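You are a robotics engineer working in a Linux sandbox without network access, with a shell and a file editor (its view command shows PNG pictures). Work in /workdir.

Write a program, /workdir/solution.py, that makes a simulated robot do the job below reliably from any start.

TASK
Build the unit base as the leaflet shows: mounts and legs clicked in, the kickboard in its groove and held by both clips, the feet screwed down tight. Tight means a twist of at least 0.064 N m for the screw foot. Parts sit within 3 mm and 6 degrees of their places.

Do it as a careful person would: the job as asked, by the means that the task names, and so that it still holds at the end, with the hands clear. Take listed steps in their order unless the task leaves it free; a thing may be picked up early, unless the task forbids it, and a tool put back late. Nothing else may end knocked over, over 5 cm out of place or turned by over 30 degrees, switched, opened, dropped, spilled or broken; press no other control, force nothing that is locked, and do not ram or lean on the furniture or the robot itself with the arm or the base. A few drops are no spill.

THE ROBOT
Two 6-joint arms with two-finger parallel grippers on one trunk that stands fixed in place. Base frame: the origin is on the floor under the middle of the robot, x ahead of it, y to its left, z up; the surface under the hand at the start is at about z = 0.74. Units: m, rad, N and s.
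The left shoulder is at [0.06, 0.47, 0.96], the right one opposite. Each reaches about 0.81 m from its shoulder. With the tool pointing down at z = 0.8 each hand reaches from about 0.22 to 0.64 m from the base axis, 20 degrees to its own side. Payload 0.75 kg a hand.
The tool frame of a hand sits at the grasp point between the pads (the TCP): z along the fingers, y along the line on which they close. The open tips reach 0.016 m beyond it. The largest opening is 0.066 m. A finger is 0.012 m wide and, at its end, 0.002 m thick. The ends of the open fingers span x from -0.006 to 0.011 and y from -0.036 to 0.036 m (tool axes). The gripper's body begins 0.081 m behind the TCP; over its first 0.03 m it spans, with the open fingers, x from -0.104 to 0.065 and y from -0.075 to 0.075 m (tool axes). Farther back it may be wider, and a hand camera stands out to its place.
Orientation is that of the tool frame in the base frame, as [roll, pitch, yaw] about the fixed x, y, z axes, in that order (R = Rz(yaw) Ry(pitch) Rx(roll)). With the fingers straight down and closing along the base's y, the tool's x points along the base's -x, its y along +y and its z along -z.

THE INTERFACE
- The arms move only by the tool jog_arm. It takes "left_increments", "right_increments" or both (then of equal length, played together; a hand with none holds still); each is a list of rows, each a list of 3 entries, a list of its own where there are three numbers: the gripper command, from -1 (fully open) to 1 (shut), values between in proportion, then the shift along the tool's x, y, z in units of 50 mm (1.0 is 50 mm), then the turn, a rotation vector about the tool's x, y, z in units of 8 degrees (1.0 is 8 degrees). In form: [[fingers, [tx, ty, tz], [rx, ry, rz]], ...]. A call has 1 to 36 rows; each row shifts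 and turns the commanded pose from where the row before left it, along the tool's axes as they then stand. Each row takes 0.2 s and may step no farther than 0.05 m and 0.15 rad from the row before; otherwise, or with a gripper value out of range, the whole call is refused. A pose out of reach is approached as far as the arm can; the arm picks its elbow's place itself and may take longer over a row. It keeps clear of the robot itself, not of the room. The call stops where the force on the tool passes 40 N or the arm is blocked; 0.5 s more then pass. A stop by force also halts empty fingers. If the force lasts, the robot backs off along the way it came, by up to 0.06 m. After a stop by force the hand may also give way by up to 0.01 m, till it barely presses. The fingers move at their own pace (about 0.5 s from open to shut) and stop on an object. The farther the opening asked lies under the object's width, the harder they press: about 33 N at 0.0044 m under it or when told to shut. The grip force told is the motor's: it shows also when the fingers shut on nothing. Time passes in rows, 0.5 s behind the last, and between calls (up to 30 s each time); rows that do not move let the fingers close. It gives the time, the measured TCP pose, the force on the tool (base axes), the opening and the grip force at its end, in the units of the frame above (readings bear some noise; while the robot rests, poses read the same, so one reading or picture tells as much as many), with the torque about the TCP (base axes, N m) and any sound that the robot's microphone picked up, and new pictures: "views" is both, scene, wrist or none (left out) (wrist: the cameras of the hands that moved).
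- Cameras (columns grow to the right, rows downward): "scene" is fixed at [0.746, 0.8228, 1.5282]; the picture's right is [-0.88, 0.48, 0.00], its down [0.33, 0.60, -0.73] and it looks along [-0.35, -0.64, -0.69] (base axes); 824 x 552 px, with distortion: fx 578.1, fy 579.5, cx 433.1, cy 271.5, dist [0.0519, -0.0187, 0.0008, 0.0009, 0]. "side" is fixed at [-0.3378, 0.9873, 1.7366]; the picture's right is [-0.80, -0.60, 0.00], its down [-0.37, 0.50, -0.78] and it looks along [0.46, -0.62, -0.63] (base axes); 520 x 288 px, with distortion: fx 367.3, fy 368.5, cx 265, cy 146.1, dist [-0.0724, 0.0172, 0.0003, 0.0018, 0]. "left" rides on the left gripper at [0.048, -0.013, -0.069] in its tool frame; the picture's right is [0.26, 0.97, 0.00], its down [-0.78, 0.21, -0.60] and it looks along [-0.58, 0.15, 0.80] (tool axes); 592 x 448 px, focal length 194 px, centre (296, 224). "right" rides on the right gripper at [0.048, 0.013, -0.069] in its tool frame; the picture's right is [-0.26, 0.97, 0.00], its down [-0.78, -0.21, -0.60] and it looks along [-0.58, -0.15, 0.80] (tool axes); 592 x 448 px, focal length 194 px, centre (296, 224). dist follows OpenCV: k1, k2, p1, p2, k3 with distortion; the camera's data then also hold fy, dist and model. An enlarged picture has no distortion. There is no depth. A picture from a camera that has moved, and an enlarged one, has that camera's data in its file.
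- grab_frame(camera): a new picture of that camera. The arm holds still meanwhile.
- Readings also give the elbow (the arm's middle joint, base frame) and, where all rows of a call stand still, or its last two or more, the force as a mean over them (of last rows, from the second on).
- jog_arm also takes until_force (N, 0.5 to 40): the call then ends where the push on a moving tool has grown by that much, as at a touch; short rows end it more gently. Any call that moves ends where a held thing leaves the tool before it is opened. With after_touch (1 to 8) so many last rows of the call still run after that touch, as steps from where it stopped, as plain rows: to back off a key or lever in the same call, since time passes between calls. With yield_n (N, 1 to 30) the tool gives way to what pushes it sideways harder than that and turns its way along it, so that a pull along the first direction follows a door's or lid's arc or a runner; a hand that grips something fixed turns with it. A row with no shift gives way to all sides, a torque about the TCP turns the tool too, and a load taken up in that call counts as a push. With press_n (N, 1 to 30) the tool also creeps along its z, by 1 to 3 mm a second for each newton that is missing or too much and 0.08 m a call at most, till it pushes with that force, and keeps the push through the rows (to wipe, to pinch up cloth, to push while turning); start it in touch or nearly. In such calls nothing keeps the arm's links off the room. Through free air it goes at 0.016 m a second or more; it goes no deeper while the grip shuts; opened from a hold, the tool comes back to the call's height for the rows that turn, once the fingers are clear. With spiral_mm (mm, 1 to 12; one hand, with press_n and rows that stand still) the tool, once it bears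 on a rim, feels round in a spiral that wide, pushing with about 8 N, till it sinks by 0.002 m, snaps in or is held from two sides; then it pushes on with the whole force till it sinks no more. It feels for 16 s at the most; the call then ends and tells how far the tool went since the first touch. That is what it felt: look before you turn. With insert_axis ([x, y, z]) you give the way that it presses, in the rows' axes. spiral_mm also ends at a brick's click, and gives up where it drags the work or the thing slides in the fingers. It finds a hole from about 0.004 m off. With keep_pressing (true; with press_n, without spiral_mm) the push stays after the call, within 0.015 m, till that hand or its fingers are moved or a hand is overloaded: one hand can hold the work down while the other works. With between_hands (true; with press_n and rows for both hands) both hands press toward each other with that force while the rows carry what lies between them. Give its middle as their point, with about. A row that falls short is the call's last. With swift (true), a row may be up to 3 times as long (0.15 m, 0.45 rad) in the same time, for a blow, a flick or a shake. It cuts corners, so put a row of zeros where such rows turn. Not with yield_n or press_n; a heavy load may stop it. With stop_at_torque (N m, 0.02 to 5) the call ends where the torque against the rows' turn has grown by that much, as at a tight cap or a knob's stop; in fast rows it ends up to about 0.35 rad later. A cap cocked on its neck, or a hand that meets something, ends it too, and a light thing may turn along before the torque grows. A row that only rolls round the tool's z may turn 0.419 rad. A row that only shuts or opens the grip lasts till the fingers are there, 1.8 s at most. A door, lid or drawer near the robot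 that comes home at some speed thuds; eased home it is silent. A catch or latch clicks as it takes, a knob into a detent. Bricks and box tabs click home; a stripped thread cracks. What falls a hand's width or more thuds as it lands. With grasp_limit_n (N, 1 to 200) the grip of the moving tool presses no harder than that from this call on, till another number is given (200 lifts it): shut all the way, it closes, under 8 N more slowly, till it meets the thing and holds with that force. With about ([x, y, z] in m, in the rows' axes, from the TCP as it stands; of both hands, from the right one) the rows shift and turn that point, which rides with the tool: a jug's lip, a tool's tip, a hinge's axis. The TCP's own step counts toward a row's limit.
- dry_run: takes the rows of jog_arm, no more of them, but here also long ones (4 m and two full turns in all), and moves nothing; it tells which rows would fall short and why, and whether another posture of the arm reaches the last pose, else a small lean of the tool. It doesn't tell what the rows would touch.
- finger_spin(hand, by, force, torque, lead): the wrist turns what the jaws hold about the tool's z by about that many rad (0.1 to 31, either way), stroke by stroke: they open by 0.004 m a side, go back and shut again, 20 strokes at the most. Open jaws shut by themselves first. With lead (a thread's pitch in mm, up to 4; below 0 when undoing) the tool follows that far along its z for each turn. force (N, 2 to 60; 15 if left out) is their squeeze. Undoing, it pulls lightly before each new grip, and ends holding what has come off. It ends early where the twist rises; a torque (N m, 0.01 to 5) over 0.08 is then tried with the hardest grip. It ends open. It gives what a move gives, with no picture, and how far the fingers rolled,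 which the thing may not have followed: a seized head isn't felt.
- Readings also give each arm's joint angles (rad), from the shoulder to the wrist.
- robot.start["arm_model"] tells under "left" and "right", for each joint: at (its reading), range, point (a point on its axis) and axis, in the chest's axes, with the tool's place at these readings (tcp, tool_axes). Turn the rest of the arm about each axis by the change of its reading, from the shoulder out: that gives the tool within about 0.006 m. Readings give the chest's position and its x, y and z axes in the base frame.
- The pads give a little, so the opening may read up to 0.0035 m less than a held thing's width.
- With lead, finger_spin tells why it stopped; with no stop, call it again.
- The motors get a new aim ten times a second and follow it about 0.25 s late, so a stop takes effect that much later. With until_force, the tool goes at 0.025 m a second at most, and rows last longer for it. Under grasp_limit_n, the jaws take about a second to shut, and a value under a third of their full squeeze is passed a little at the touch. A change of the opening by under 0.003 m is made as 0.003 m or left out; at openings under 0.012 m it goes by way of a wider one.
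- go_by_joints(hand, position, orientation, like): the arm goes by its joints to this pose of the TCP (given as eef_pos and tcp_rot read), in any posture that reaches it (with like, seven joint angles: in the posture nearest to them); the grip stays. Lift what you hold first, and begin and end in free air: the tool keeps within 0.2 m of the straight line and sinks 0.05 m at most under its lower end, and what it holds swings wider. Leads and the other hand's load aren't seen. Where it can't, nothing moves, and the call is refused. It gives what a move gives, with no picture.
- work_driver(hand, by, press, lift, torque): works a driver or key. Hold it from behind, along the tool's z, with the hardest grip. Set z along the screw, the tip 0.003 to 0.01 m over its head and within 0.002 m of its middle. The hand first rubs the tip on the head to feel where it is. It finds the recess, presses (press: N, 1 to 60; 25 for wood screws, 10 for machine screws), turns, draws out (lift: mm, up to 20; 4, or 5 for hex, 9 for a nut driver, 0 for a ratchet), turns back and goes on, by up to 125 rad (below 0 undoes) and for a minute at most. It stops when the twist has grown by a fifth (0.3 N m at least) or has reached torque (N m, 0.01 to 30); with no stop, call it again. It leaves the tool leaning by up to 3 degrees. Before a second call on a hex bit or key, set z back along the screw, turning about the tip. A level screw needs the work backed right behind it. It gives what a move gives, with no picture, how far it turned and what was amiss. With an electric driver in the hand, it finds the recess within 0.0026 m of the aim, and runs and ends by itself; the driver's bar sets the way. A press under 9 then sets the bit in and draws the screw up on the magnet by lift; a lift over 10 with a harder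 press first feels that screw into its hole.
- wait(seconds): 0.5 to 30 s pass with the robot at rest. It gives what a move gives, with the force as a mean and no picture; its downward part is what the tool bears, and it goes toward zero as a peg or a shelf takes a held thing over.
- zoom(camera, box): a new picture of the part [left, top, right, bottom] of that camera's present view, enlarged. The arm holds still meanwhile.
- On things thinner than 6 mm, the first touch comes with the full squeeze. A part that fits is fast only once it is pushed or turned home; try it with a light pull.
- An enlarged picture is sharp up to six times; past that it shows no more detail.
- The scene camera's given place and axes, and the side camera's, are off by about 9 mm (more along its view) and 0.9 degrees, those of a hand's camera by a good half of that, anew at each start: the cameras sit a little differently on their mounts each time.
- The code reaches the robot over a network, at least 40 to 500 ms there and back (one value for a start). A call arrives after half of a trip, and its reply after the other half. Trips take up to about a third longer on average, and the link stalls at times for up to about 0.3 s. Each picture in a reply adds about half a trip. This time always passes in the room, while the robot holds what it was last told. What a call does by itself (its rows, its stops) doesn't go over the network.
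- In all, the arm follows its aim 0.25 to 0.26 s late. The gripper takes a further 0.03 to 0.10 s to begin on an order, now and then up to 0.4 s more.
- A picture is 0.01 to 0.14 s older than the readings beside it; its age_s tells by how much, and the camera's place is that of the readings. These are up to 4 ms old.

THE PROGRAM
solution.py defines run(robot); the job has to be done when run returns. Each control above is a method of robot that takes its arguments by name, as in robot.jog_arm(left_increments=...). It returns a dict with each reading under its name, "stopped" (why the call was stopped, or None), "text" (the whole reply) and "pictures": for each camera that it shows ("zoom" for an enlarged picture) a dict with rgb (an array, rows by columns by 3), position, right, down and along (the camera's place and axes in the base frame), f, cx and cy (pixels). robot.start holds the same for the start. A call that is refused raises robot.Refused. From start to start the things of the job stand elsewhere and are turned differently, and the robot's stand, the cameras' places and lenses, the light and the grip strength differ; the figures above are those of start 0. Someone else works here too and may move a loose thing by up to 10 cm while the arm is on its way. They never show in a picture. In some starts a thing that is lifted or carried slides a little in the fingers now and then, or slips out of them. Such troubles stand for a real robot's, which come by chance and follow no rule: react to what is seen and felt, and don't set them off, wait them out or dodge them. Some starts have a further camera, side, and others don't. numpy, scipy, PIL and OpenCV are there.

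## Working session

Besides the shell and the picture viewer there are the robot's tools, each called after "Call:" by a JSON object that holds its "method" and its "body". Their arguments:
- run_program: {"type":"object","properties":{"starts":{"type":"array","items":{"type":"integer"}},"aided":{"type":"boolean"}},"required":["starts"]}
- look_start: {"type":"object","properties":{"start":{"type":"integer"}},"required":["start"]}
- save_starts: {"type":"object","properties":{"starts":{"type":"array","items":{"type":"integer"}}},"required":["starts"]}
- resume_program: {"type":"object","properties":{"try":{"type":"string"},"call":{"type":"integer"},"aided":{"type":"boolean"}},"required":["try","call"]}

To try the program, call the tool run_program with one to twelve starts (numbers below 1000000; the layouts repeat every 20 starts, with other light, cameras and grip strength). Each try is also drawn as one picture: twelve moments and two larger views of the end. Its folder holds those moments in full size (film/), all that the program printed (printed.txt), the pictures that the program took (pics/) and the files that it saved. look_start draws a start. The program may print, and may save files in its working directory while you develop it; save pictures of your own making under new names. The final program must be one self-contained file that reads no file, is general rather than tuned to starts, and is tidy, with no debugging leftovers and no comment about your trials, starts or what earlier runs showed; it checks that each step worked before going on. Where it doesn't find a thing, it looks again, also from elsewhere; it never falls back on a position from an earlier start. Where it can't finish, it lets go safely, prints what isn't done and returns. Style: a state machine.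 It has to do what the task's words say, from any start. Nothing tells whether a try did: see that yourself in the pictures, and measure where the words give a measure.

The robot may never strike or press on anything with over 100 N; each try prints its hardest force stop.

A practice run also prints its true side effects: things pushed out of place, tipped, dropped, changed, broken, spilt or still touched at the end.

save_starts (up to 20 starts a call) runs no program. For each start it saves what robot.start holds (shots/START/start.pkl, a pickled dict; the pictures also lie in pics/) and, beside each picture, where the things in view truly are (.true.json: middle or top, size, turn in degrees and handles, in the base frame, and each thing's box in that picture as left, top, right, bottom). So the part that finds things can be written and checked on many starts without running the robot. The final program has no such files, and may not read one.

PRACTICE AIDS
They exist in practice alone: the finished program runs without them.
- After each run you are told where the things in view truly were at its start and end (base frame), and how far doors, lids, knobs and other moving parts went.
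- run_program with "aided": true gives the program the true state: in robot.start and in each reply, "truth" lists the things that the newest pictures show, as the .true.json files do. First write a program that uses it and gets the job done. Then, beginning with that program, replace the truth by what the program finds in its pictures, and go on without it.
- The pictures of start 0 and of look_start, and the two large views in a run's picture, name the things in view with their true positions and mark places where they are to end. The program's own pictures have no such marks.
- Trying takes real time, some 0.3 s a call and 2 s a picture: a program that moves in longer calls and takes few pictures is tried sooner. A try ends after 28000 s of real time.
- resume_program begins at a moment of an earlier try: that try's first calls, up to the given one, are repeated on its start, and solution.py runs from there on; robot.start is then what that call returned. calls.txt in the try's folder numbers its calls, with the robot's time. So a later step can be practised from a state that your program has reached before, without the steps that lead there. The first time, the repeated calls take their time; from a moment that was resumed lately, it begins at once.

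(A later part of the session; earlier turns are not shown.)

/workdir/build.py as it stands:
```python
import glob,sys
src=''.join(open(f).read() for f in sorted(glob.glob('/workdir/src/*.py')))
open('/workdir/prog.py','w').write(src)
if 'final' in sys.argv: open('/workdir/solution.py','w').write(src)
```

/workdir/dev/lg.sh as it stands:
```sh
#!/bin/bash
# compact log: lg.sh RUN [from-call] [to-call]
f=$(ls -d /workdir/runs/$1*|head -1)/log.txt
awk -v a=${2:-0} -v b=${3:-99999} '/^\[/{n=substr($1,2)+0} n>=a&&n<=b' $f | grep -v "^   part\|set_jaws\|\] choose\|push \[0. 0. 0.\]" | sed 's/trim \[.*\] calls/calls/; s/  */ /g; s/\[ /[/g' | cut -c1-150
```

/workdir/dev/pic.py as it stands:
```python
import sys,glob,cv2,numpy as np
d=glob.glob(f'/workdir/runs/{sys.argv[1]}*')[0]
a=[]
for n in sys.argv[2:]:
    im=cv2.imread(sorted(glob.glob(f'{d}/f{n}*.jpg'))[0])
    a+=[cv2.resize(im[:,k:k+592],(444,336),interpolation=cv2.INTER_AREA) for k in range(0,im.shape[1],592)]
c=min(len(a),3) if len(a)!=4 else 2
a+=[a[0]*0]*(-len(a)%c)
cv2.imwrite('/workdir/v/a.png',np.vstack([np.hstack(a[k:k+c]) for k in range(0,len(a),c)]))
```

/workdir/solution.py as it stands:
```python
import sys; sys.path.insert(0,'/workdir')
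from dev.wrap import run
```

```bash
cd /workdir && bash dev/lg.sh 037_start147 780 960 | cut -c1-220
```

```text
[782 t1545 r1257 c119] examine left kickboard at [421. 217. 744.] tilt 0 lean 0/0 w 0.016 -> seat[-0. -112. -5.]
 fit f0788_86_examine_kickboard 333 0.89 d [0.1 0.3 0.3] [0.1 0. 0.1]
[788 t1556 r1266 c120] pick left kickboard at [420. 217. 745.] tilt 0 lean 0/0 w 0.016 -> seat[0. -112. -5.]
 fit f0793_87_pick_kickboard 179 1.00 d [2. 0.1 -0.2] [-0. 0.1 0. ]
 settle [-0.15 0.91 -0.6 ] calls 3
 reach [-0.48 0.24 -0.66] calls 1
[800 t1579 r1281 c120] carry left kickboard at [420. 217. 744.] tilt 0 lean 0/0 w 0.016 -> seat[0. -112. -5.]
 fit f0805_88_carry_kickboard 90 1.00 d [0. 2.7 -5.3] [0.7 -1.3 -0.7]
 fit f0806_89_carry_floor 44 1.00 d [0. 0. -0.4] [-0. -0. 0.]
[806 t1590 r1292 c121] slot_in 
 settle [0.78 0.3 -0.57] calls 2
 height -2.0 xy [-0. 4.2] F [-1.1 -0.1 1.2]
 height -0.7 xy [0.5 1.2] F [-4.2 8.7 -0.1]
[819 t1613 r1315 c121] true_up 
[821 t1616 r1317 c121] release 
[825 t1622 r1322 c121] check 
 fit f0832_90_check_floor 152 0.52 d [0. -1.9 -0.2] [0. 0. -0.]
 fit f0832_91_check_floor 154 0.52 d [1. -2.4 -0. ] [-0. 0. -0.]
 fit f0832_92_check_kickboard 185 0.98 d [0.6 -2.3 -0.4] [0.1 0.1 0.1]
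 fit f0841_93_check_floor 69 0.36 d [0.1 -1.3 -0.3] [-0. 0. -0.2]
 fit f0841_94_check_floor 69 0.35 d [-6.3 -2. -0.2] [-0. 0. -0.2]
 fit f0841_95_check_kickboard 340 0.92 d [0.3 -2.4 -0.1] [0.2 -0. -0.1]
 fit f0855_96_check_floor 216 0.58 d [-0.2 -2. -0.2] [-0. -0. -0.]
 fit f0855_97_check_floor 206 0.57 d [-7. -2.4 -0.1] [0. -0. -0.]
 fit f0855_98_check_kickboard 561 0.99 d [-0.2 -2.7 -0.2] [0.2 -0. -0. ]
!! check: the floor board is not where it was
[855 t1682 r1363 c124] recover 
[860 t1695 r1373 c124] find_floor 
 fit f0863_99_find_floor_floor 46 0.37 d [-68.4 -17. 70.1] [-21.7 0.1 0. ]
 fit f0863_00_find_floor_floor 164 1.00 d [-0.1 -0. -0.1] [0. 0. -0.]
 floor [362. -45.5 758. ] -94.0
[863 t1702 r1378 c124] check 
 fit f0869_01_check_floor 149 0.97 d [0.3 -0. -0.2] [0. -0. 0.]
 fit f0869_02_check_kickboard 145 0.70 d [0.5 -0.1 -0.6] [-0.7 0.2 0.1]
 fit f0869_03_check_kickboard 115 0.61 d [1.3 1.6 -4.8] [-2.1 0.5 1. ]
 fit f0869_04_check_kickboard 96 0.53 d [1.1 0.1 -8.8] [1.7 0.5 1.1]
 fit f0869_05_check_kickboard 105 0.50 d [0.6 1.6 -6.9] [0.3 0.9 0.8]
 fit f0878_06_check_floor 261 0.93 d [0. 0.1 -0.2] [0. 0. -0.]
 fit f0878_07_check_kickboard 245 0.73 d [0.4 -0. -1.5] [-0.3 0.1 0. ]
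 fit f0878_08_check_kickboard 216 0.62 d [-1.1 3.1 -6.8] [-2.2 0.1 -0. ]
 fit f0878_09_check_kickboard 266 0.61 d [-2.2 -1. -1.4] [2.2 -0.3 -0. ]
 fit f0878_10_check_kickboard 243 0.75 d [-1.7 0.9 -11. ] [-0.8 -0. 0. ]
 fit f0891_11_check_floor 204 0.95 d [-0.1 -0. -0.3] [0. 0. 0.1]
 fit f0891_12_check_kickboard 286 0.68 d [-0.6 -0.9 -0.2] [-1.5 -0.2 -0.2]
 fit f0891_13_check_kickboard 238 0.47 d [3.9 3.7 -7.9] [0.1 -0.1 -0.1]
 fit f0891_14_check_kickboard 192 0.36 d [-1.8 -0.9 -1.5] [-1.3 -2.2 0.3]
 fit f0891_15_check_kickboard 162 0.43 d [3.1 1.1 -8. ] [-3.6 0.4 0.4]
!! check: the kickboard is not in its seat
[891 t1763 r1423 c128] recover 
[895 t1774 r1429 c129] find_floor 
 fit f0898_16_find_floor_floor 106 1.00 d [0.2 -0.1 0.2] [0.1 -0. -0.2]
 floor [362. -46. 758.] -94.1
[898 t1782 r1435 c129] survey 
 missing []
[930 t1862 r1496 c140] examine right kickboard at [254. 21. 753.] tilt 0 lean 9/10 w 0.016 -> seat[-0. -112. -5.]
 fit f0938_17_examine_kickboard 271 0.95 d [0. 0.1 -0.1] [0. 0. 0.]
[938 t1895 r1514 c141] pick right kickboard at [254. 21. 753.] tilt 0 lean 10/9 w 0.016 -> seat[-0. -112. -5.]
 fit f0944_18_pick_kickboard 144 0.97 d [-1.2 -0.1 0.2] [0.2 -0.1 -0. ]
 settle [-0.74 -0.44 -0.95] calls 3
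 reach [0.42 0. 0.13] calls 1
[951 t1917 r1528 c142] carry right kickboard at [254. 21. 753.] tilt 0 lean 9/9 w 0.016 -> seat[-0. -112. -5.]
 fit f0956_19_carry_kickboard 103 1.00 d [0. -0.3 -0.6] [-0.1 0.4 -0.6]
 fit f0957_20_carry_floor 78 0.99 d [0. -0. 0.] [0. 0. 0.]
[957 t1926 r1537 c142] slot_in 
 settle [-0.31 -0.08 -0.84] calls 2
 height 2.5 xy [-0.2 4. ] F [-1. -2.8 7.1]
 height 0.2 xy [-2.3 -0.1] F [-5. -7.6 1.4]
```

```bash
cd /workdir && cat src/k_builder.py
```

```text
# ------------------------------------------------------------------------- the state machine

MOST_TROUBLES, MOST_STEPS = 30, 1200
SEEN_BEFORE = (0.008, 0.008, 0.005, 0.15, 0.15, 0.3)
SEEN_CLOSELY = (0.003, 0.003, 0.001, 0.01, 0.01, 0.03)
IN_THE_JAWS = (0.003, 0.0008, 0.003, 0.015, 0.08, 0.02)
BETWEEN_FLAT_PADS = (0.0005, 0.0004, 0.005, 0.003, 0.08, 0.008)
IN_ITS_SEAT = (0.003, 0.003, 0.005, 0.03, 0.03, 0.1)
ON_ITS_LEG = (0.002, 0.002, 0.003, 0.01, 0.01, 0.01)
SLIPS = ([(drop, 0) for drop in (0, 0.007, 0.014)]
         + [(0, sign * turn) for turn in (0.2, 0.45, 0.7, 0.9) for sign in (1, -1)])
TAB_TRIALS = [at(y=y) @ rz(turn) for y in (-0.0015, 0.0005) for turn in (0.0, 0.04, -0.04)]


def floor_is_sure(fit, matched=200):
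    return fit.matched >= matched and fit.share >= (0.75 if fit.matched > 130 else 0.9)


def bears_twist(twists):
    """Whether the last twists have risen well over the earlier ones, which were friction alone."""
    friction = np.median(twists[:-5] or twists[:1])
    return twists[-1] > friction + 0.22 or np.mean(twists[-5:]) > friction + 0.125


class Builder(Workplace):
    """Each state is a method that does one step, checks it, and returns the next state."""

    def __init__(self, robot):
        super().__init__(robot)
        self.first_views = []
        self.move = None   # the pick and put that is under way
        self.pending = []  # the filled seats that are being worked on or have to be looked at
        self.doubt = None  # the place around which parts may have moved
        self.drag = None   # the hold and the shift with which the floor board is to be dragged
        self.hindered = False  # whether things were moved to get at the next part
        self.troubles = self.steps = 0

    def step(self, state):
        """Runs one state and gives the next; after trouble, that is the recovery."""
        self.steps += 1
        try:
            return state()
        except Exception as trouble:  # whatever it was, the hand must be made safe
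            print(f'{state.__name__}: {trouble}')
            self.troubles += 1
            return self.recover if self.troubles < MOST_TROUBLES + 4 else None

    def is_spent(self):
        return self.troubles >= MOST_TROUBLES or self.steps >= MOST_STEPS

    # Getting to know the place

    def make_ready(self):
        """Parks both arms and gets to know their joints."""
        self.floor = None
        for arm in self.arms:
            self.park(arm)
            arm.measure_play()
        return self.find_floor

    def find_floor(self):
        """Looks for the floor board, first in the middle of the table and then all over it."""
        for reach in (0.2, 0.35, 0.8):
            targets = TABLE_POINTS[norm(TABLE_POINTS[:, :2] - (0.43, 0), axis=1) < reach]
            for arm in (arm for arm in self.arms if not arm.load):
                for view in self.views(arm, targets, 3):
                    if self.spot_floor(view):
                        return self.choose if self.first_views else self.calibrate
        raise Trouble('the floor board is not to be seen')

    def spot_floor(self, view):
        """Whether a view shows the floor board, where it was or anywhere else."""
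        before = self.floor
        for anywhere in ([True] if before is None else [False, True]):
            if anywhere:
                self.floor = find_floor(view, before).pose
            fit = self.fit_floor([view], (12, 7, 4, 3), FREE)
            if floor_is_sure(fit, 90 if self.first_views else 200):
                self.floor = levelled(fit.pose)
                return True
        self.floor = before
        return False

    def calibrate(self):
        """Views the floor board from many postures to learn where hands and cameras truly are."""
        sightings = []
        for arm in self.arms:
            first = len(sightings)
            for view in self.views(arm, place(self.floor, FLOOR_EDGES.points), 13, least=0.6):
                fit = fit_floor_widely(view, [self.floor])
                if not floor_is_sure(fit):
                    fit = find_floor(view, self.floor)
                if floor_is_sure(fit):
                    sightings.append((view, view.to_camera @ fit.pose, fit.doubt))
                    self.floor, misses = calibrate(self.arms, sightings, self.floor)
            if len(sightings) - first < 8:
                raise Trouble('too few clear views of the floor board')
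        if np.percentile(misses, 85) > 2.5:
            raise Trouble('the views of the floor board disagree')
        self.first_views = [view for view, *_ in sightings]
        for view in self.first_views:
            view.update()
        for arm in self.arms:
            learn_colours(arm, [view for view in self.first_views if view.arm is arm], self.floor)
        return self.survey

    def survey(self):
        """Looks anew at the parts around a place in doubt, or else all over for missing ones."""
        centre, radius = (spot(self.floor), 2.0) if self.doubt is None else (self.doubt, 0.17)

        def near(points):
            return norm(points[..., :2] - centre[:2], axis=-1) < radius

        targets, views, self.doubt = TABLE_POINTS[near(TABLE_POINTS)], [], None
        for arm in self.arms[::-1]:
            own = targets[targets[:, 1] * arm.sign > -0.1]
            if len(own) > 0.4 * len(targets):
                views += self.views(arm, own, 10 if radius > 1 else 5)
        filled = carve(views, self.floor)
        if self.table is None:
            self.table = find_table(filled)
            self.ground = Space(np.maximum(bare_ground(), find_leaflet(filled, self.table)),
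                                find_holders(self.first_views + views, filled, self.table)).heights
        if radius < 1:
            self.parts = [part for part in self.parts if not near(spot(part.pose))]
        found = find_parts(views, filled, self.table & near(GRID) & (self.ground < 0.8),
                           self.space(parts=False).heights, self.things(), self.missing())
        self.parts += found
        self.ground = Space(self.ground, [
            place(part.pose, KICKBOARD_STAND) for part in found
            if part.kind is KICKBOARD and tilt_of(part.pose) < 0.2]).heights
        if self.missing() and (found or radius < 1):
            return self.survey
        return self.search_seats if self.missing() else self.choose

    def search_seats(self):
        """Looks for a missing part in the seats that are taken to be empty."""
        kind = self.missing()[0]
        for seat in self.empty_seats(kind):
            if self.look_at(seat).share > 0.8:
                seat.filled, self.pending = True, [seat]
                return self.check
        raise Trouble(f'a {kind.name} is not to be seen')

    def missing(self):
        """The kinds of the parts that are neither seated nor known to lie somewhere."""
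        kinds = [seat.kind for seat in self.seats if not seat.filled]
        for part in self.parts:
            kinds.remove(part.kind)
        return kinds

    # Deciding

    def choose(self):
        """Decides what to do next."""
        seats = self.open_seats()
        if self.is_spent():
            return self.finish
        if self.move:
            kind = self.move.part.kind
            plan_put(self, self.move, self.empty_seats(kind) if self.move.failures < 2 else [])
            return self.carry
        if self.pending:
            return self.check
        if self.doubt is not None or self.table is None:
            return self.survey
        if not seats:
            return self.finish
        kind = seats[0].kind
        for seat in seats:
            if seat.filled and (kind is not FOOT or plan_screwing(self, seat)):
                self.pending = [seat]
                return self.tighten if kind is FOOT else self.regrip
        staged = [part for part in self.parts if self.is_on_floor(part.pose)]
        self.drag = not staged and not self.hindered and plan_drag(self, plan_shift(self))
        if self.drag:
            return self.drag_floor
        if not self.empty_seats(kind):
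            raise Trouble('a foot is out of reach')
        for parts in (staged, self.parts):
            parts = [part for part in parts if part.kind is kind]
            self.move = parts and plan_move(self, parts, self.empty_seats(kind))
            if self.move:
                return self.examine
        return self.make_room if parts else self.survey

    def make_room(self):
        """Finds out what keeps the hands from the next part: the floor board or a loose part."""
        self.hindered, kind = True, self.open_seats()[0].kind
        parts = [part for part in self.parts if part.kind is kind]
        for shift, other in clearances(self, parts)[:12]:
            self.drag, self.move = plan_drag(self, shift), other and plan_aside(self, other)
            if self.drag or self.move:
                return self.drag_floor if self.drag else self.examine
        self.nipping = not self.nipping
        if not self.nipping:
            self.doubt = spot(parts[0].pose)
            raise Trouble(f'there is no way to take a {kind.name} to its seat')
        return self.choose

    # Picking and putting

    def examine(self):
        """Looks closely at the chosen part, and plans again from what is seen."""
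        part = self.move.part
        kind, self.doubt = part.kind, spot(part.pose)
        views = self.close_views(self.move.arm, kind, part.pose, part)
        fit = self.fit_loose(part, views)
        if fit.share < 0.65:
            raise Trouble(f'the {kind.name} is not where it was')
        part.pose, self.doubt, seats = fit.pose, None, self.empty_seats(kind)
        self.move = plan_move(self, [part], seats) if seats else plan_aside(self, part)
        if not self.move:
            raise Trouble(f'the {kind.name} is out of reach')
        return self.pick

    def fit_loose(self, part, views):
        """Fits a loose part where it was, either end first, or else rolled a little way."""
        kind, best = part.kind, Fit(part.pose)
        others, support = self.things(without=[part]), self.space(parts=False).heights
        for roll in (0, 0.009, -0.009):
            pose = at(*roll * unit(np.cross(Z, part.pose[:3, 2]))) @ part.pose
            fits = [fit_resting(kind, guess, views, others, support, SEEN_BEFORE)
                    for guess in [pose] + [pose @ kind.flip] * (kind in (LEG, FOOT))]
            best = max(best, *fits, key=lambda fit: fit.matched * fit.share)
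            if best.share > 0.8:
                break
        return best

    def approach(self, move):
        """Brings the open jaws over a part, and finds the part once more from there."""
        arm, part = move.arm, move.part
        self.travel(arm, arm.joints_for(drawn_back(part.pose @ inv(move.held), 0.045)))
        arm.set_jaws(move.opening)
        view = self.close_up(arm, place(part.pose, part.kind.corners))
        fit = fit_part(part.kind, part.pose, [view], self.things(without=[part, move.seat]),
                       SEEN_CLOSELY, max(part.pose[2, 3], TABLE) if tilt_of(part.pose) < 0.3 else 0)
        if fit.expected > 20 and fit.share < 0.5:
            raise Trouble(f'the {part.kind.name} is not under the hand')
        if part.kind is KICKBOARD:  # its ends are out of sight from here
            fit.pose = fit.pose @ at(x=-spot(inv(part.pose) @ fit.pose)[0])
        part.pose = fit.pose

    def grasp(self, move):
        """Comes down around a part and shuts the jaws on it."""
        arm, tool = move.arm, move.part.pose @ inv(move.held)
        arm.settle(drawn_back(tool, 0.032), PAD, 0.07 * (move.opening - move.width))
        if arm.reach(tool, 0.004, 0.009) > 0.005:
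            raise Trouble(f'the fingers do not get around the {move.part.kind.name}')
        move.held = at(*(tool[:3, :3].T @ arm.miss(tool)) * [1, 0, 1]) @ move.held
        arm.set_jaws(0)
        if not arm.holds(move.width):
            raise Trouble(f'the {move.part.kind.name} is not between the jaws')
        arm.load, arm.sounds = solids_of(move.part.kind, move.held), []

    def pick(self):
        """Takes the part and lifts it."""
        move = self.move
        self.doubt = spot(move.part.pose)
        self.approach(move)
        self.grasp(move)
        self.parts.remove(move.part)
        self.doubt, move.origin = None, move.arm.tool()
        move.arm.slide(at(z=0.03) @ move.origin)
        return self.carry

    def tool_for(self, offset):
        """The tool pose that puts the held part at its goal, displaced in the goal's own axes."""
        return self.floor @ self.move.goal @ offset @ inv(self.move.held)

    def height(self):
        """How far the held part is above its goal."""
        move = self.move
        return (spot(move.arm.tool() @ move.held) - spot(self.floor @ move.goal))[2]

    def see_held(self):
        """Finds how the part lies in the jaws; tells by how much it has turned there."""
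        move, kind = self.move, self.move.part.kind
        if not move.arm.holds(move.width):
            raise Trouble(f'the {kind.name} has left the jaws')
        view = self.close_up(move.arm, place(move.arm.tool() @ move.held, kind.corners))
        tool, best = move.arm.tool(), Fit(move.held)
        others = [thing for thing in self.things() if thing[0].colour == kind.colour]
        for drop, turn in SLIPS:
            guess = at(z=-drop) @ tool @ at(*PAD) @ ry(turn) @ at(*-PAD) @ move.held
            spread, axes = (BETWEEN_FLAT_PADS, guess) if kind is KICKBOARD else (IN_THE_JAWS, tool)
            fit = fit_part(kind, guess, [view], others, spread, axes=axes)
            best = max(best, fit, key=lambda fit: fit.share)
            if best.share > 0.8:
                break
        if best.share < 0.6:
            raise Trouble(f'the {kind.name} is not seen in the jaws')
        turned = norm(step_of(inv(tool @ move.held) @ best.pose)[3:5])
        move.held = inv(tool) @ best.pose
        move.arm.load = solids_of(kind, move.held)
        return turned

    def carry(self):
        """Brings the part high over its goal, and looks at it and at what is to take it."""
        arm, seat, kind = self.move.arm, self.move.seat, self.move.part.kind
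        tool = at(z=0.03 + (kind.entry if seat else 0.015)) @ self.tool_for(np.eye(4))
        if seat and kind is not KICKBOARD:
            tool = self.beside(arm, tool, spot(self.seat_pose(seat), kind.entry * Z))
        self.travel(arm, arm.joints_for(tool))
        arm.rest()
        if self.see_held() > 0.15:
            return self.choose
        seen = self.track_floor([self.view(arm)])
        if not seat:
            return self.set_down
        if self.below(seat):
            seen = self.track_post(arm, self.below(seat), (kind, arm.tool() @ self.move.held))
        if not seen:
            raise Trouble(f'the seat of the {kind.name} is not where it was')
        return self.slot_in if kind is KICKBOARD else self.insert

    def set_down(self):
        """Stands or lays the part at a free place."""
        move = self.move
        tool, middle = self.tool_for(np.eye(4)), spot(move.held, move.part.kind.middle)
        move.arm.settle(at(z=0.006) @ tool, middle, 0.001)
        move.arm.slide(at(z=-0.0007) @ tool, 0.003)
        move.part.pose = at(z=-self.height()) @ move.arm.tool() @ move.held
        self.parts.append(move.part)
        return self.release

    def lower(self, goal, heights):
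        """Lowers the part from one height over a goal to the next, till something holds it up."""
        for height in heights:
            tool = at(z=height) @ goal @ inv(self.move.held)
            self.move.arm.slide(tool, 0.003)
            if self.move.arm.miss(tool, spot(self.move.held))[2] < -0.003:
                break

    def sink(self, goal):
        """Lowers the part to its goal, with a light push where it catches; True if it gets in."""
        move, kind = self.move, self.move.part.kind
        self.lower(goal, [*np.arange(kind.entry - 0.005, kind.halt + 0.002, -0.007), kind.halt])
        before = kind.entry + 0.001
        while kind.caught < self.height() < before - 0.0015:
            before = self.height()
            move.arm.push(-9 * Z)
        move.arm.force = np.zeros(3)
        return self.height() < kind.caught

    def insert(self):
        """Brings the part into its seat; where it lands on the rim, it tries another place."""
        move, kind = self.move, self.move.part.kind
        for _ in range(4 if kind is MOUNT else 1):
            aim = likeliest_mouth(kind.play, move.landings) - move.drift
            goal = self.floor @ at(*aim) @ move.goal
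            hover = at(z=kind.entry + 0.005) @ goal @ inv(move.held)
            move.arm.settle(hover, spot(move.held), 0.0003 + 0.4 * kind.play)
            if self.sink(goal):
                return self.hook_in if kind is CLIP else self.press
            landing = spot(inv(self.floor) @ move.arm.tool() @ move.held) - spot(move.goal)
            move.landings.append(landing)
            move.drift = 0.6 * move.drift + 0.4 * np.clip(landing - aim, -0.002, 0.002) * [1, 1, 0]
            move.arm.slide(at(z=0.008) @ hover)
        if len(move.landings) > (15 if kind is MOUNT else 7):
            raise Trouble(f'the {kind.name} does not go in')
        return self.carry

    def hook_in(self):
        """Guides the tab of a clip that is on its leg along the kickboard and into the rail.

        A clip that is held up is let go where it is: pulled back, it would wedge on the leg.
        """
        move, seat = self.move, self.move.seat
        goal = self.floor @ move.goal @ TAB_TRIALS[seat.tries % len(TAB_TRIALS)]
        self.lower(goal, [height for height in (0.0225, 0.0165) if height < self.height() + 0.004])
        if self.height() < 0.0185:
            self.lower(self.floor @ move.goal, (0.01, 0.004, -0.001))
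        seat.filled, self.pending = True, [seat]
        return self.release

    def slot_in(self):
        """Sets the leaning kickboard on the groove's edge, slides it in and rights it."""
        move, arm = self.move, self.move.arm
        for _ in range(3):
            arm.settle(self.tool_for(at(z=0.014) @ KICKBOARD_LEAN), spot(move.held), 0.001)
            self.lower(self.floor @ move.goal @ KICKBOARD_LEAN, np.arange(0.006, -0.008, -0.002))
            move.held = inv(arm.tool()) @ at(z=0.0043 - self.height()) @ arm.tool() @ move.held
            for offset in (at(z=0.001) @ KICKBOARD_LEAN, at(y=-0.007, z=-0.002) @ KICKBOARD_LEAN,
                           at(y=-0.002, z=-0.002), at(z=-0.003)):
                arm.slide(self.tool_for(offset), 0.0015)
            if self.height() < KICKBOARD.caught:
                return self.true_up
            arm.slide(self.tool_for(at(z=0.025)))
            self.see_held()
        raise Trouble('the kickboard does not go into the groove')

    def true_up(self):
        """Shifts the kickboard along the groove, till its rails are in line with the legs."""
        move, lead = self.move, 0.0
        for _ in range(7):
            move.arm.slide(self.tool_for(at(x=lead, z=-0.0025)))
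            off = spot(inv(self.floor @ move.goal) @ move.arm.tool() @ move.held)[0]
            if abs(off) < 0.0005:
                break
            lead = np.clip(lead - 0.8 * off, -0.012, 0.012)
        move.seat.filled, self.pending = True, [move.seat]
        return self.release

    def press(self):
        """Presses the part home, harder and harder where it has to snap in."""
        move, seat = self.move, self.move.seat
        try:
            for force in (12, 17, 22, 26, 30, 34) if seat.kind.snaps else (8, 10):
                if not move.arm.has_heard('snap'):
                    move.arm.push(-force * Z)
        except Trouble as stop:
            print(f'press: {stop}')
        seat.snapped = seat.snapped or move.arm.has_heard('snap')
        seat.filled, self.pending = True, [seat]
        return self.release

    def release(self):
        """Unloads the arm, opens the jaws and lifts them clear."""
        arm, self.move = self.move.arm, None
        arm.load = []
        arm.let_go()
        arm.slide(drawn_back(arm.tool_at(arm.goal), 0.032))
        return self.choose

    # Finishing a filled seat

    def check(self):
        """Looks at how the part sits in its seat."""
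        seat = self.pending[0]
        kind, fit = seat.kind, self.look_at(seat)
        seat.seen, self.pending = inv(self.floor) @ fit.pose, self.pending[1:]
        off = abs(step_of(inv(seat.local) @ seat.seen))
        seat.filled = (fit.share > (0.8 if kind is KICKBOARD else 0.65)
                       and norm(off[:2]) < 0.012 and norm(off[3:5]) < 0.15)
        if not seat.filled:
            seat.done = seat.snapped = False
            if fit.share > 0.85:
                self.parts.append(Part(kind, fit.pose))
            elif self.doubt is None:
                self.doubt = spot(fit.pose)
            raise Trouble(f'the {kind.name} is not in its seat')
        self.hindered = self.nipping = False
        sits = off[2] < 0.0022 and (kind.round or off[5] < 0.09)
        if kind is KICKBOARD:
            sits = sits and off[0] < min(0.0012 + 0.0003 * seat.tries, 0.002) and off[3] < 0.04
            aim_clips(self.seats, seat.seen)
        if kind is CLIP and not sits:
            self.pending += self.filled_seats(KICKBOARD)
        fast = seat.snapped or not kind.snaps or seat.tries > 1
        seat.done = sits and fast and kind is not FOOT
        seat.tries = 0 if seat.done or kind is FOOT else seat.tries + 1
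        if seat.tries > 6:
            raise Trouble(f'the {kind.name} does not go home')
        return self.choose

    def look_at(self, seat):
        """Fits the part in a seat, from more and more sides till it is clearly seen.

        The kickboard is measured against the floor board's sides in the very same pictures.
        """
        pose, gauged = self.seat_pose(seat), seat.kind is KICKBOARD
        arm = self.active or min(self.arms, key=lambda arm: norm(arm.shoulder - spot(pose)))
        for count in range(1 + gauged, 5):
            views = self.close_views(arm, seat.kind, self.seat_pose(seat), seat, count)
            floor = self.track_floor(views if gauged else [self.view(arm)])
            fit = self.fit_seated(seat, views)
            sure = floor and floor.matched > 60 and (floor.doubt[0, 0] < 0.00062 ** 2 or not gauged)
            if fit.share > 0.8 and (sure or not gauged):
                return fit
        if not sure:
            raise Trouble('the floor board is not where it was')
        return fit

    def fit_seated(self, seat, views):
        """Fits a part in its seat, or else above it, leaning or upside down."""
        pose, others = self.seat_pose(seat), self.things(without=[seat])
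        above = max(pose[2, 3] + seat.kind.entry * (seat.kind is not CLIP), FLOOR_TOP)
        offsets = list(at(z=np.arange(0, seat.kind.entry, 0.007)))
        offsets += {KICKBOARD: [rx(-0.12), at(y=-0.004, z=0.003) @ rx(-0.25), rx(0.12)],
                    LEG: [LEG.flip]}.get(seat.kind, [])
        best = Fit(pose)
        for offset in offsets:
            fit = fit_part(seat.kind, pose @ offset, views, others, IN_ITS_SEAT, above)
            best = max(best, fit, key=lambda fit: fit.share)
            if best.share > 0.88:
                break
        return best

    def regrip(self):
        """Takes hold of a part that is not quite home, and moves it there."""
        seat = self.pending[0]
        self.move = move = plan_hold(self, [seat])
        if not move:
            raise Trouble(f'there is no way to take hold of the {seat.kind.name}')
        self.approach(move)
        self.grasp(move)
        return {KICKBOARD: self.true_up, CLIP: self.hook_in}.get(seat.kind, self.press)

    def tighten(self):
        """Screws a foot down, stroke by stroke, till it bears the twist that makes it tight."""
        seat, twists = self.pending[0], []
        arm = plan_screwing(self, seat)
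        self.travel(arm, screwing_posture(arm, at(z=0.03) @ self.floor @ seat.seen))
        arm.set_jaws(FULL_OPENING)
        self.track_floor([self.view(arm)])
        for _ in range(8):
            left = self.see_foot(arm, seat)
            self.wind_back(arm, self.floor @ seat.seen)
            twists.append(arm.twist())
            if self.stroke(arm, left, twists):
                if self.see_foot(arm, seat) > 0.0028:
                    raise Trouble('the foot jams before it is down')
                seat.done = True
                self.pending = [] if self.open_seats() else self.filled_seats(KICKBOARD)
                arm.slide(at(z=0.025) @ arm.tool_at(arm.goal))
                return self.choose
        raise Trouble('the foot does not come tight')

    def see_foot(self, arm, seat):
        """Finds the foot between the open jaws; tells how far it has yet to go down."""
        pose = self.floor @ seat.local @ at(z=seat.seen[2, 3] - seat.local[2, 3] - 0.001)
        view = self.close_up(arm, place(pose, FOOT.corners))
        fit = fit_part(FOOT, pose, [view], [], ON_ITS_LEG, FLOOR_TOP + FOOT_TIGHT + 0.02)
        if fit.share < 0.6:
            raise Trouble('the foot is not seen on its leg')
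        shift = spot(fit.pose, 0.028 * Z) - spot(pose, 0.028 * Z)
        self.floor = at(*shift[:2]) @ self.floor
        seat.seen = inv(self.floor) @ at(*shift) @ pose
        return seat.seen[2, 3] - FOOT_TIGHT

    @staticmethod
    def wind_back(arm, foot):
        """Turns the open jaws back, centres them on the foot, and starts them forward."""
        start = arm.tool_at(screwing_posture(arm, foot))
        arm.roll(STROKE[0])
        if norm(arm.miss(start, np.zeros(3)) * [1, 1, 0.5]) > 0.0013:
            arm.slide(at(z=0.02) @ arm.tool_at(arm.goal))
            arm.settle(at(z=0.02) @ start, np.zeros(3), 0.0007)
            arm.slide(start)
        arm.roll(STROKE[1])

    @staticmethod
    def stroke(arm, left, twists):
        """Turns the foot, by small steps where it may come down; True once it bears a twist."""
        arm.set_jaws(0, limit=12)
        if not arm.holds(FOOT.holds[0][1]):
            raise Trouble('the foot is not between the jaws')
        sunk = FOOT_PITCH * (STROKE[2:] - STROKE[1]) / 2 / np.pi
        path = arm.joints_for(at(z=-np.minimum(sunk, max(left, 0))) @ arm.tool_at(arm.goal))
        path[:, 5] = STROKE[2:]
        for piece in np.split(path, np.flatnonzero(sunk[1:] > left - 0.002) + 1):
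            arm.follow(piece)
            twists.append(arm.twist())
            if bears_twist(twists):
                break
        arm.set_jaws(FULL_OPENING)
        return bears_twist(twists)

    def drag_floor(self):
        """Drags the floor board by a seated part, to bring the open seats within reach."""
        (move, shift), self.pending = self.drag, self.filled_seats(KICKBOARD)
        arm = move.arm
        self.approach(move)
        self.grasp(move)
        arm.load, start = [], arm.tool()
        arm.force = 10 * unit(shift)
        for tool in straight(start, at(*shift) @ start, 0.015):
            arm.reach(tool, 0.004, 0.02)
        self.floor = at(*(spot(arm.tool(), PAD) - spot(start, PAD)) * [1, 1, 0]) @ self.floor
        arm.trim = np.zeros(6)
        arm.let_go()
        arm.slide(at(z=0.032) @ arm.tool_at(arm.goal))
        return self.find_floor

    # Trouble and the end

    def recover(self):
        """Gets the hand clear after trouble, and notes what has to be looked at again."""
        arm, move = self.active, self.move
        if move:
            move.failures += 1
            move.part.failures += 1
            if move.arm.load and not move.arm.holds(move.width):
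                self.doubt, move.arm.load = spot(move.arm.tool()), []
                if move.seat and norm((self.doubt - spot(self.seat_pose(move.seat)))[:2]) < 0.03:
                    self.pending = [move.seat]
            if not move.arm.load or self.pending:
                self.move, move.arm.load = None, []
        if arm and arm.load:
            arm.push(np.zeros(3))
        elif arm:
            arm.let_go()
        if arm:
            self.park(arm)
        if self.is_spent():
            return self.finish
        return self.find_floor if self.first_views else self.make_ready

    def finish(self):
        """Sets down what is still held, and parks the arms."""
        if self.move and self.move.arm.load:
            plan_put(self, self.move, [])
            for state in (self.carry, self.set_down, self.release):
                state()
        if self.active:
            self.active.let_go()
            self.park(self.active)
        return None


def run(robot):
    builder = Builder(robot)
    state = builder.make_ready
    while state:
        state = builder.step(state)
    left = [seat.kind.name for seat in builder.seats if not seat.done]
    print('Not done: ' + ', '.join(left) if left else 'The unit base is built.')
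```

```bash
cd /workdir && export OMP_NUM_THREADS=1 && python3 dev/pic.py 037_start147 0832_91 0841_94 0855_97 0869_02 0878_07 0891_12
```

```text
(no output)
```

View /workdir/v/a.png

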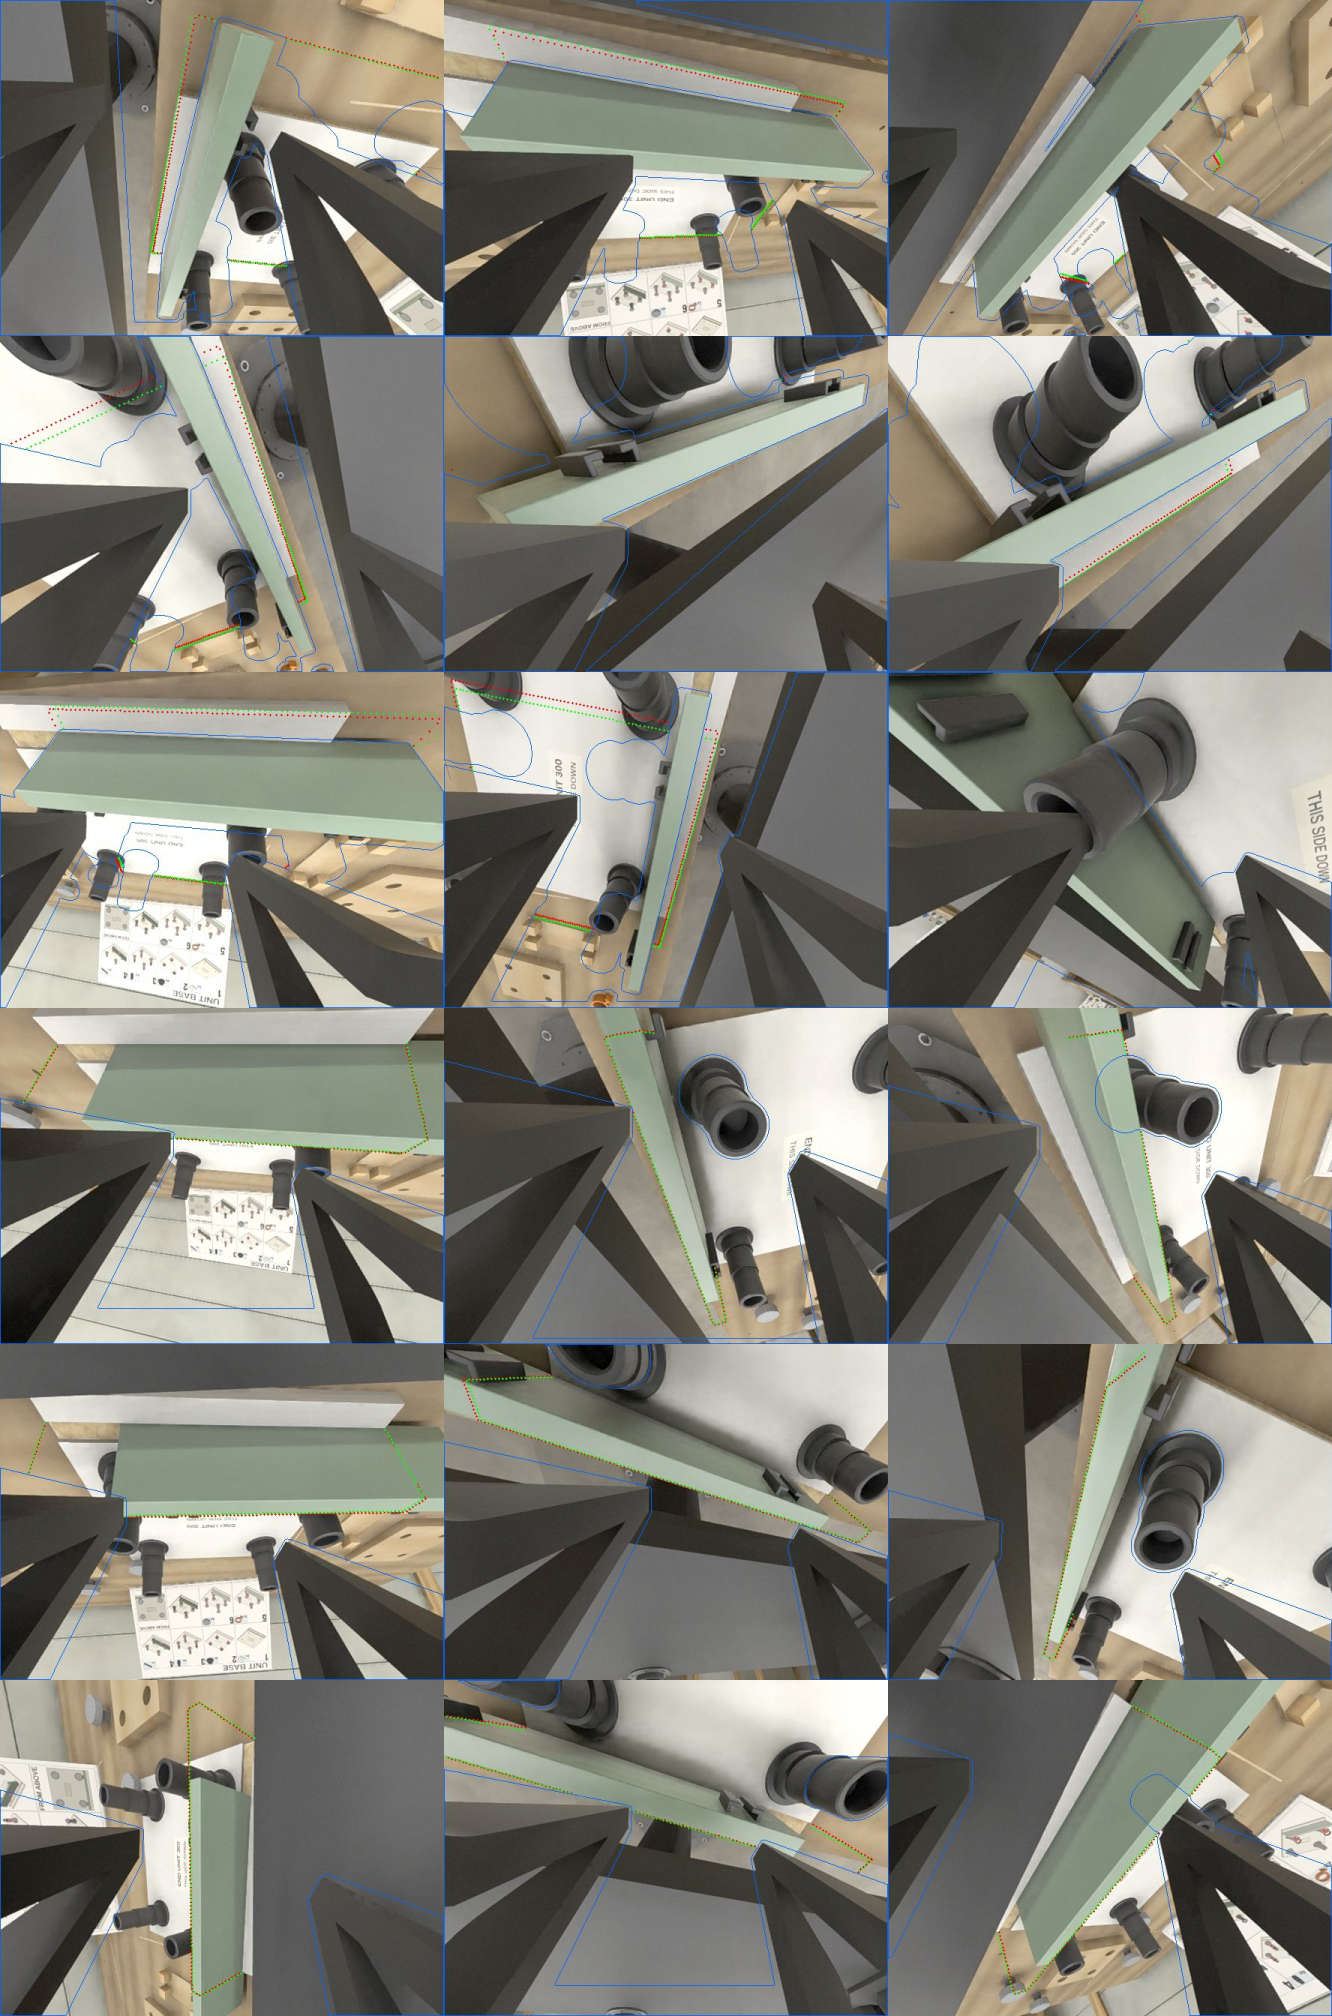

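```bash
cd /workdir && export OMP_NUM_THREADS=1 && cp solution.py dev/solution_wrapper.py && cp -r src old/src_037 && python3 build.py final && grep -n "open(\|pickle\|import \|np.load\|imread\|imwrite\|print(" solution.py && python3 -c "import solution" && sed -n 1,110p solution.py; df -h /workdir | tail -1
```

```text
7:import copy
8:import itertools
9:from dataclasses import dataclass, field, replace
11:import cv2
12:import numpy as np
13:from numpy.linalg import inv, norm
14:from scipy import ndimage
15:from scipy.linalg import block_diag
16:from scipy.optimize import least_squares
17:from scipy.spatial import ConvexHull
18:from scipy.spatial.transform import Rotation
516:def footprint(points):
532:    heights[footprint(ROBOT_STAND)] = ROBOT_STAND[:, 2].max()
560:            under = footprint(points)
1030:    return footprint(GRID[fine(wood) > 0])
1039:    depth = CELL * np.cumsum(grown(np.uint8(footprint(GRID[base])), 4), 0, dtype=float)
1135:    under = support[footprint(place(guess, kind.corners))]
1734:            print(f'{state.__name__}: {trouble}')
2103:            print(f'press: {stop}')
2308:    print('Not done: ' + ', '.join(left) if left else 'The unit base is built.')
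"""Builds the unit base: mounts, legs, kickboard, clips and feet, in the leaflet's order.

The program is a state machine (class Builder). It calibrates both arms on the floor board,
finds the parts with the hand cameras, and brings each part to its seat, by way of the board
where one grasp cannot do it. Poses are 4 x 4 matrices in the base frame; units are m, rad, N.
"""
import copy
import itertools
from dataclasses import dataclass, field, replace

import cv2
import numpy as np
from numpy.linalg import inv, norm
from scipy import ndimage
from scipy.linalg import block_diag
from scipy.optimize import least_squares
from scipy.spatial import ConvexHull
from scipy.spatial.transform import Rotation


class Trouble(Exception):
    """A step did not work out; the robot has to let go and look again."""


# ---------------------------------------------------------------------------------- geometry

X, Y, Z = np.eye(3)


def at(x=0.0, y=0.0, z=0.0):
    """A translation, or an array of them."""
    p = np.stack(np.broadcast_arrays(x, y, z), -1)
    pose = np.zeros(p.shape[:-1] + (4, 4)) + np.eye(4)
    pose[..., :3, 3] = p
    return pose


def about(axis, angle):
    """A turn about a coordinate axis, or an array of them."""
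    pose = np.zeros(np.shape(angle) + (4, 4)) + np.eye(4)
    i, j = (axis + 1) % 3, (axis + 2) % 3
    pose[..., i, i] = pose[..., j, j] = np.cos(angle)
    pose[..., j, i] = np.sin(angle)
    pose[..., i, j] = -np.sin(angle)
    return pose


def rx(angle):
    return about(0, angle)


def ry(angle):
    return about(1, angle)


def rz(angle):
    return about(2, angle)


def pose_of(step):
    """The pose for a shift and a rotation vector."""
    pose = at(*step[:3])
    pose[:3, :3] = Rotation.from_rotvec(step[3:6]).as_matrix()
    return pose


def step_of(pose):
    """The shift and the rotation vector of a pose, or of each in a row of poses."""
    turn = Rotation.from_matrix(pose[..., :3, :3]).as_rotvec()
    return np.concatenate([pose[..., :3, 3], turn], -1)


def place(pose, points):
    """Points (n x 3) carried by a pose or by an array of poses."""
    return np.asarray(points) @ pose[..., :3, :3].swapaxes(-1, -2) + pose[..., None, :3, 3]


def spot(pose, point=(0.0, 0.0, 0.0)):
    """One point carried by a pose or by an array of poses."""
    return place(pose, [point])[..., 0, :]


def unit(v):
    return v / np.maximum(norm(v, axis=-1, keepdims=True), 1e-12)


def yaw_of(pose):
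    return np.arctan2(pose[1, 0], pose[0, 0])


def tilt_of(pose):
    return np.arccos(np.clip(pose[..., 2, 2], -1, 1))


def straight(start, end, stride):
    """Poses on the straight way between two poses, without the first."""
    step = step_of(inv(start) @ end)
    count = int(max(norm(step[:3]), 0.2 * norm(step[3:])) / stride) + 1
    return np.array([start @ pose_of(step * k / count) for k in range(1, count + 1)])


def lattice(*axes):
    """All combinations of the values along each axis, one in each row."""
    return np.array(list(itertools.product(*axes)), float)


# ------------------------------------------------------------------------------------- parts

TABLE = 0.74
FLOOR_HALF = np.array([0.15, 0.14])
/dev/vda        252G   15G   67G  19% /
```

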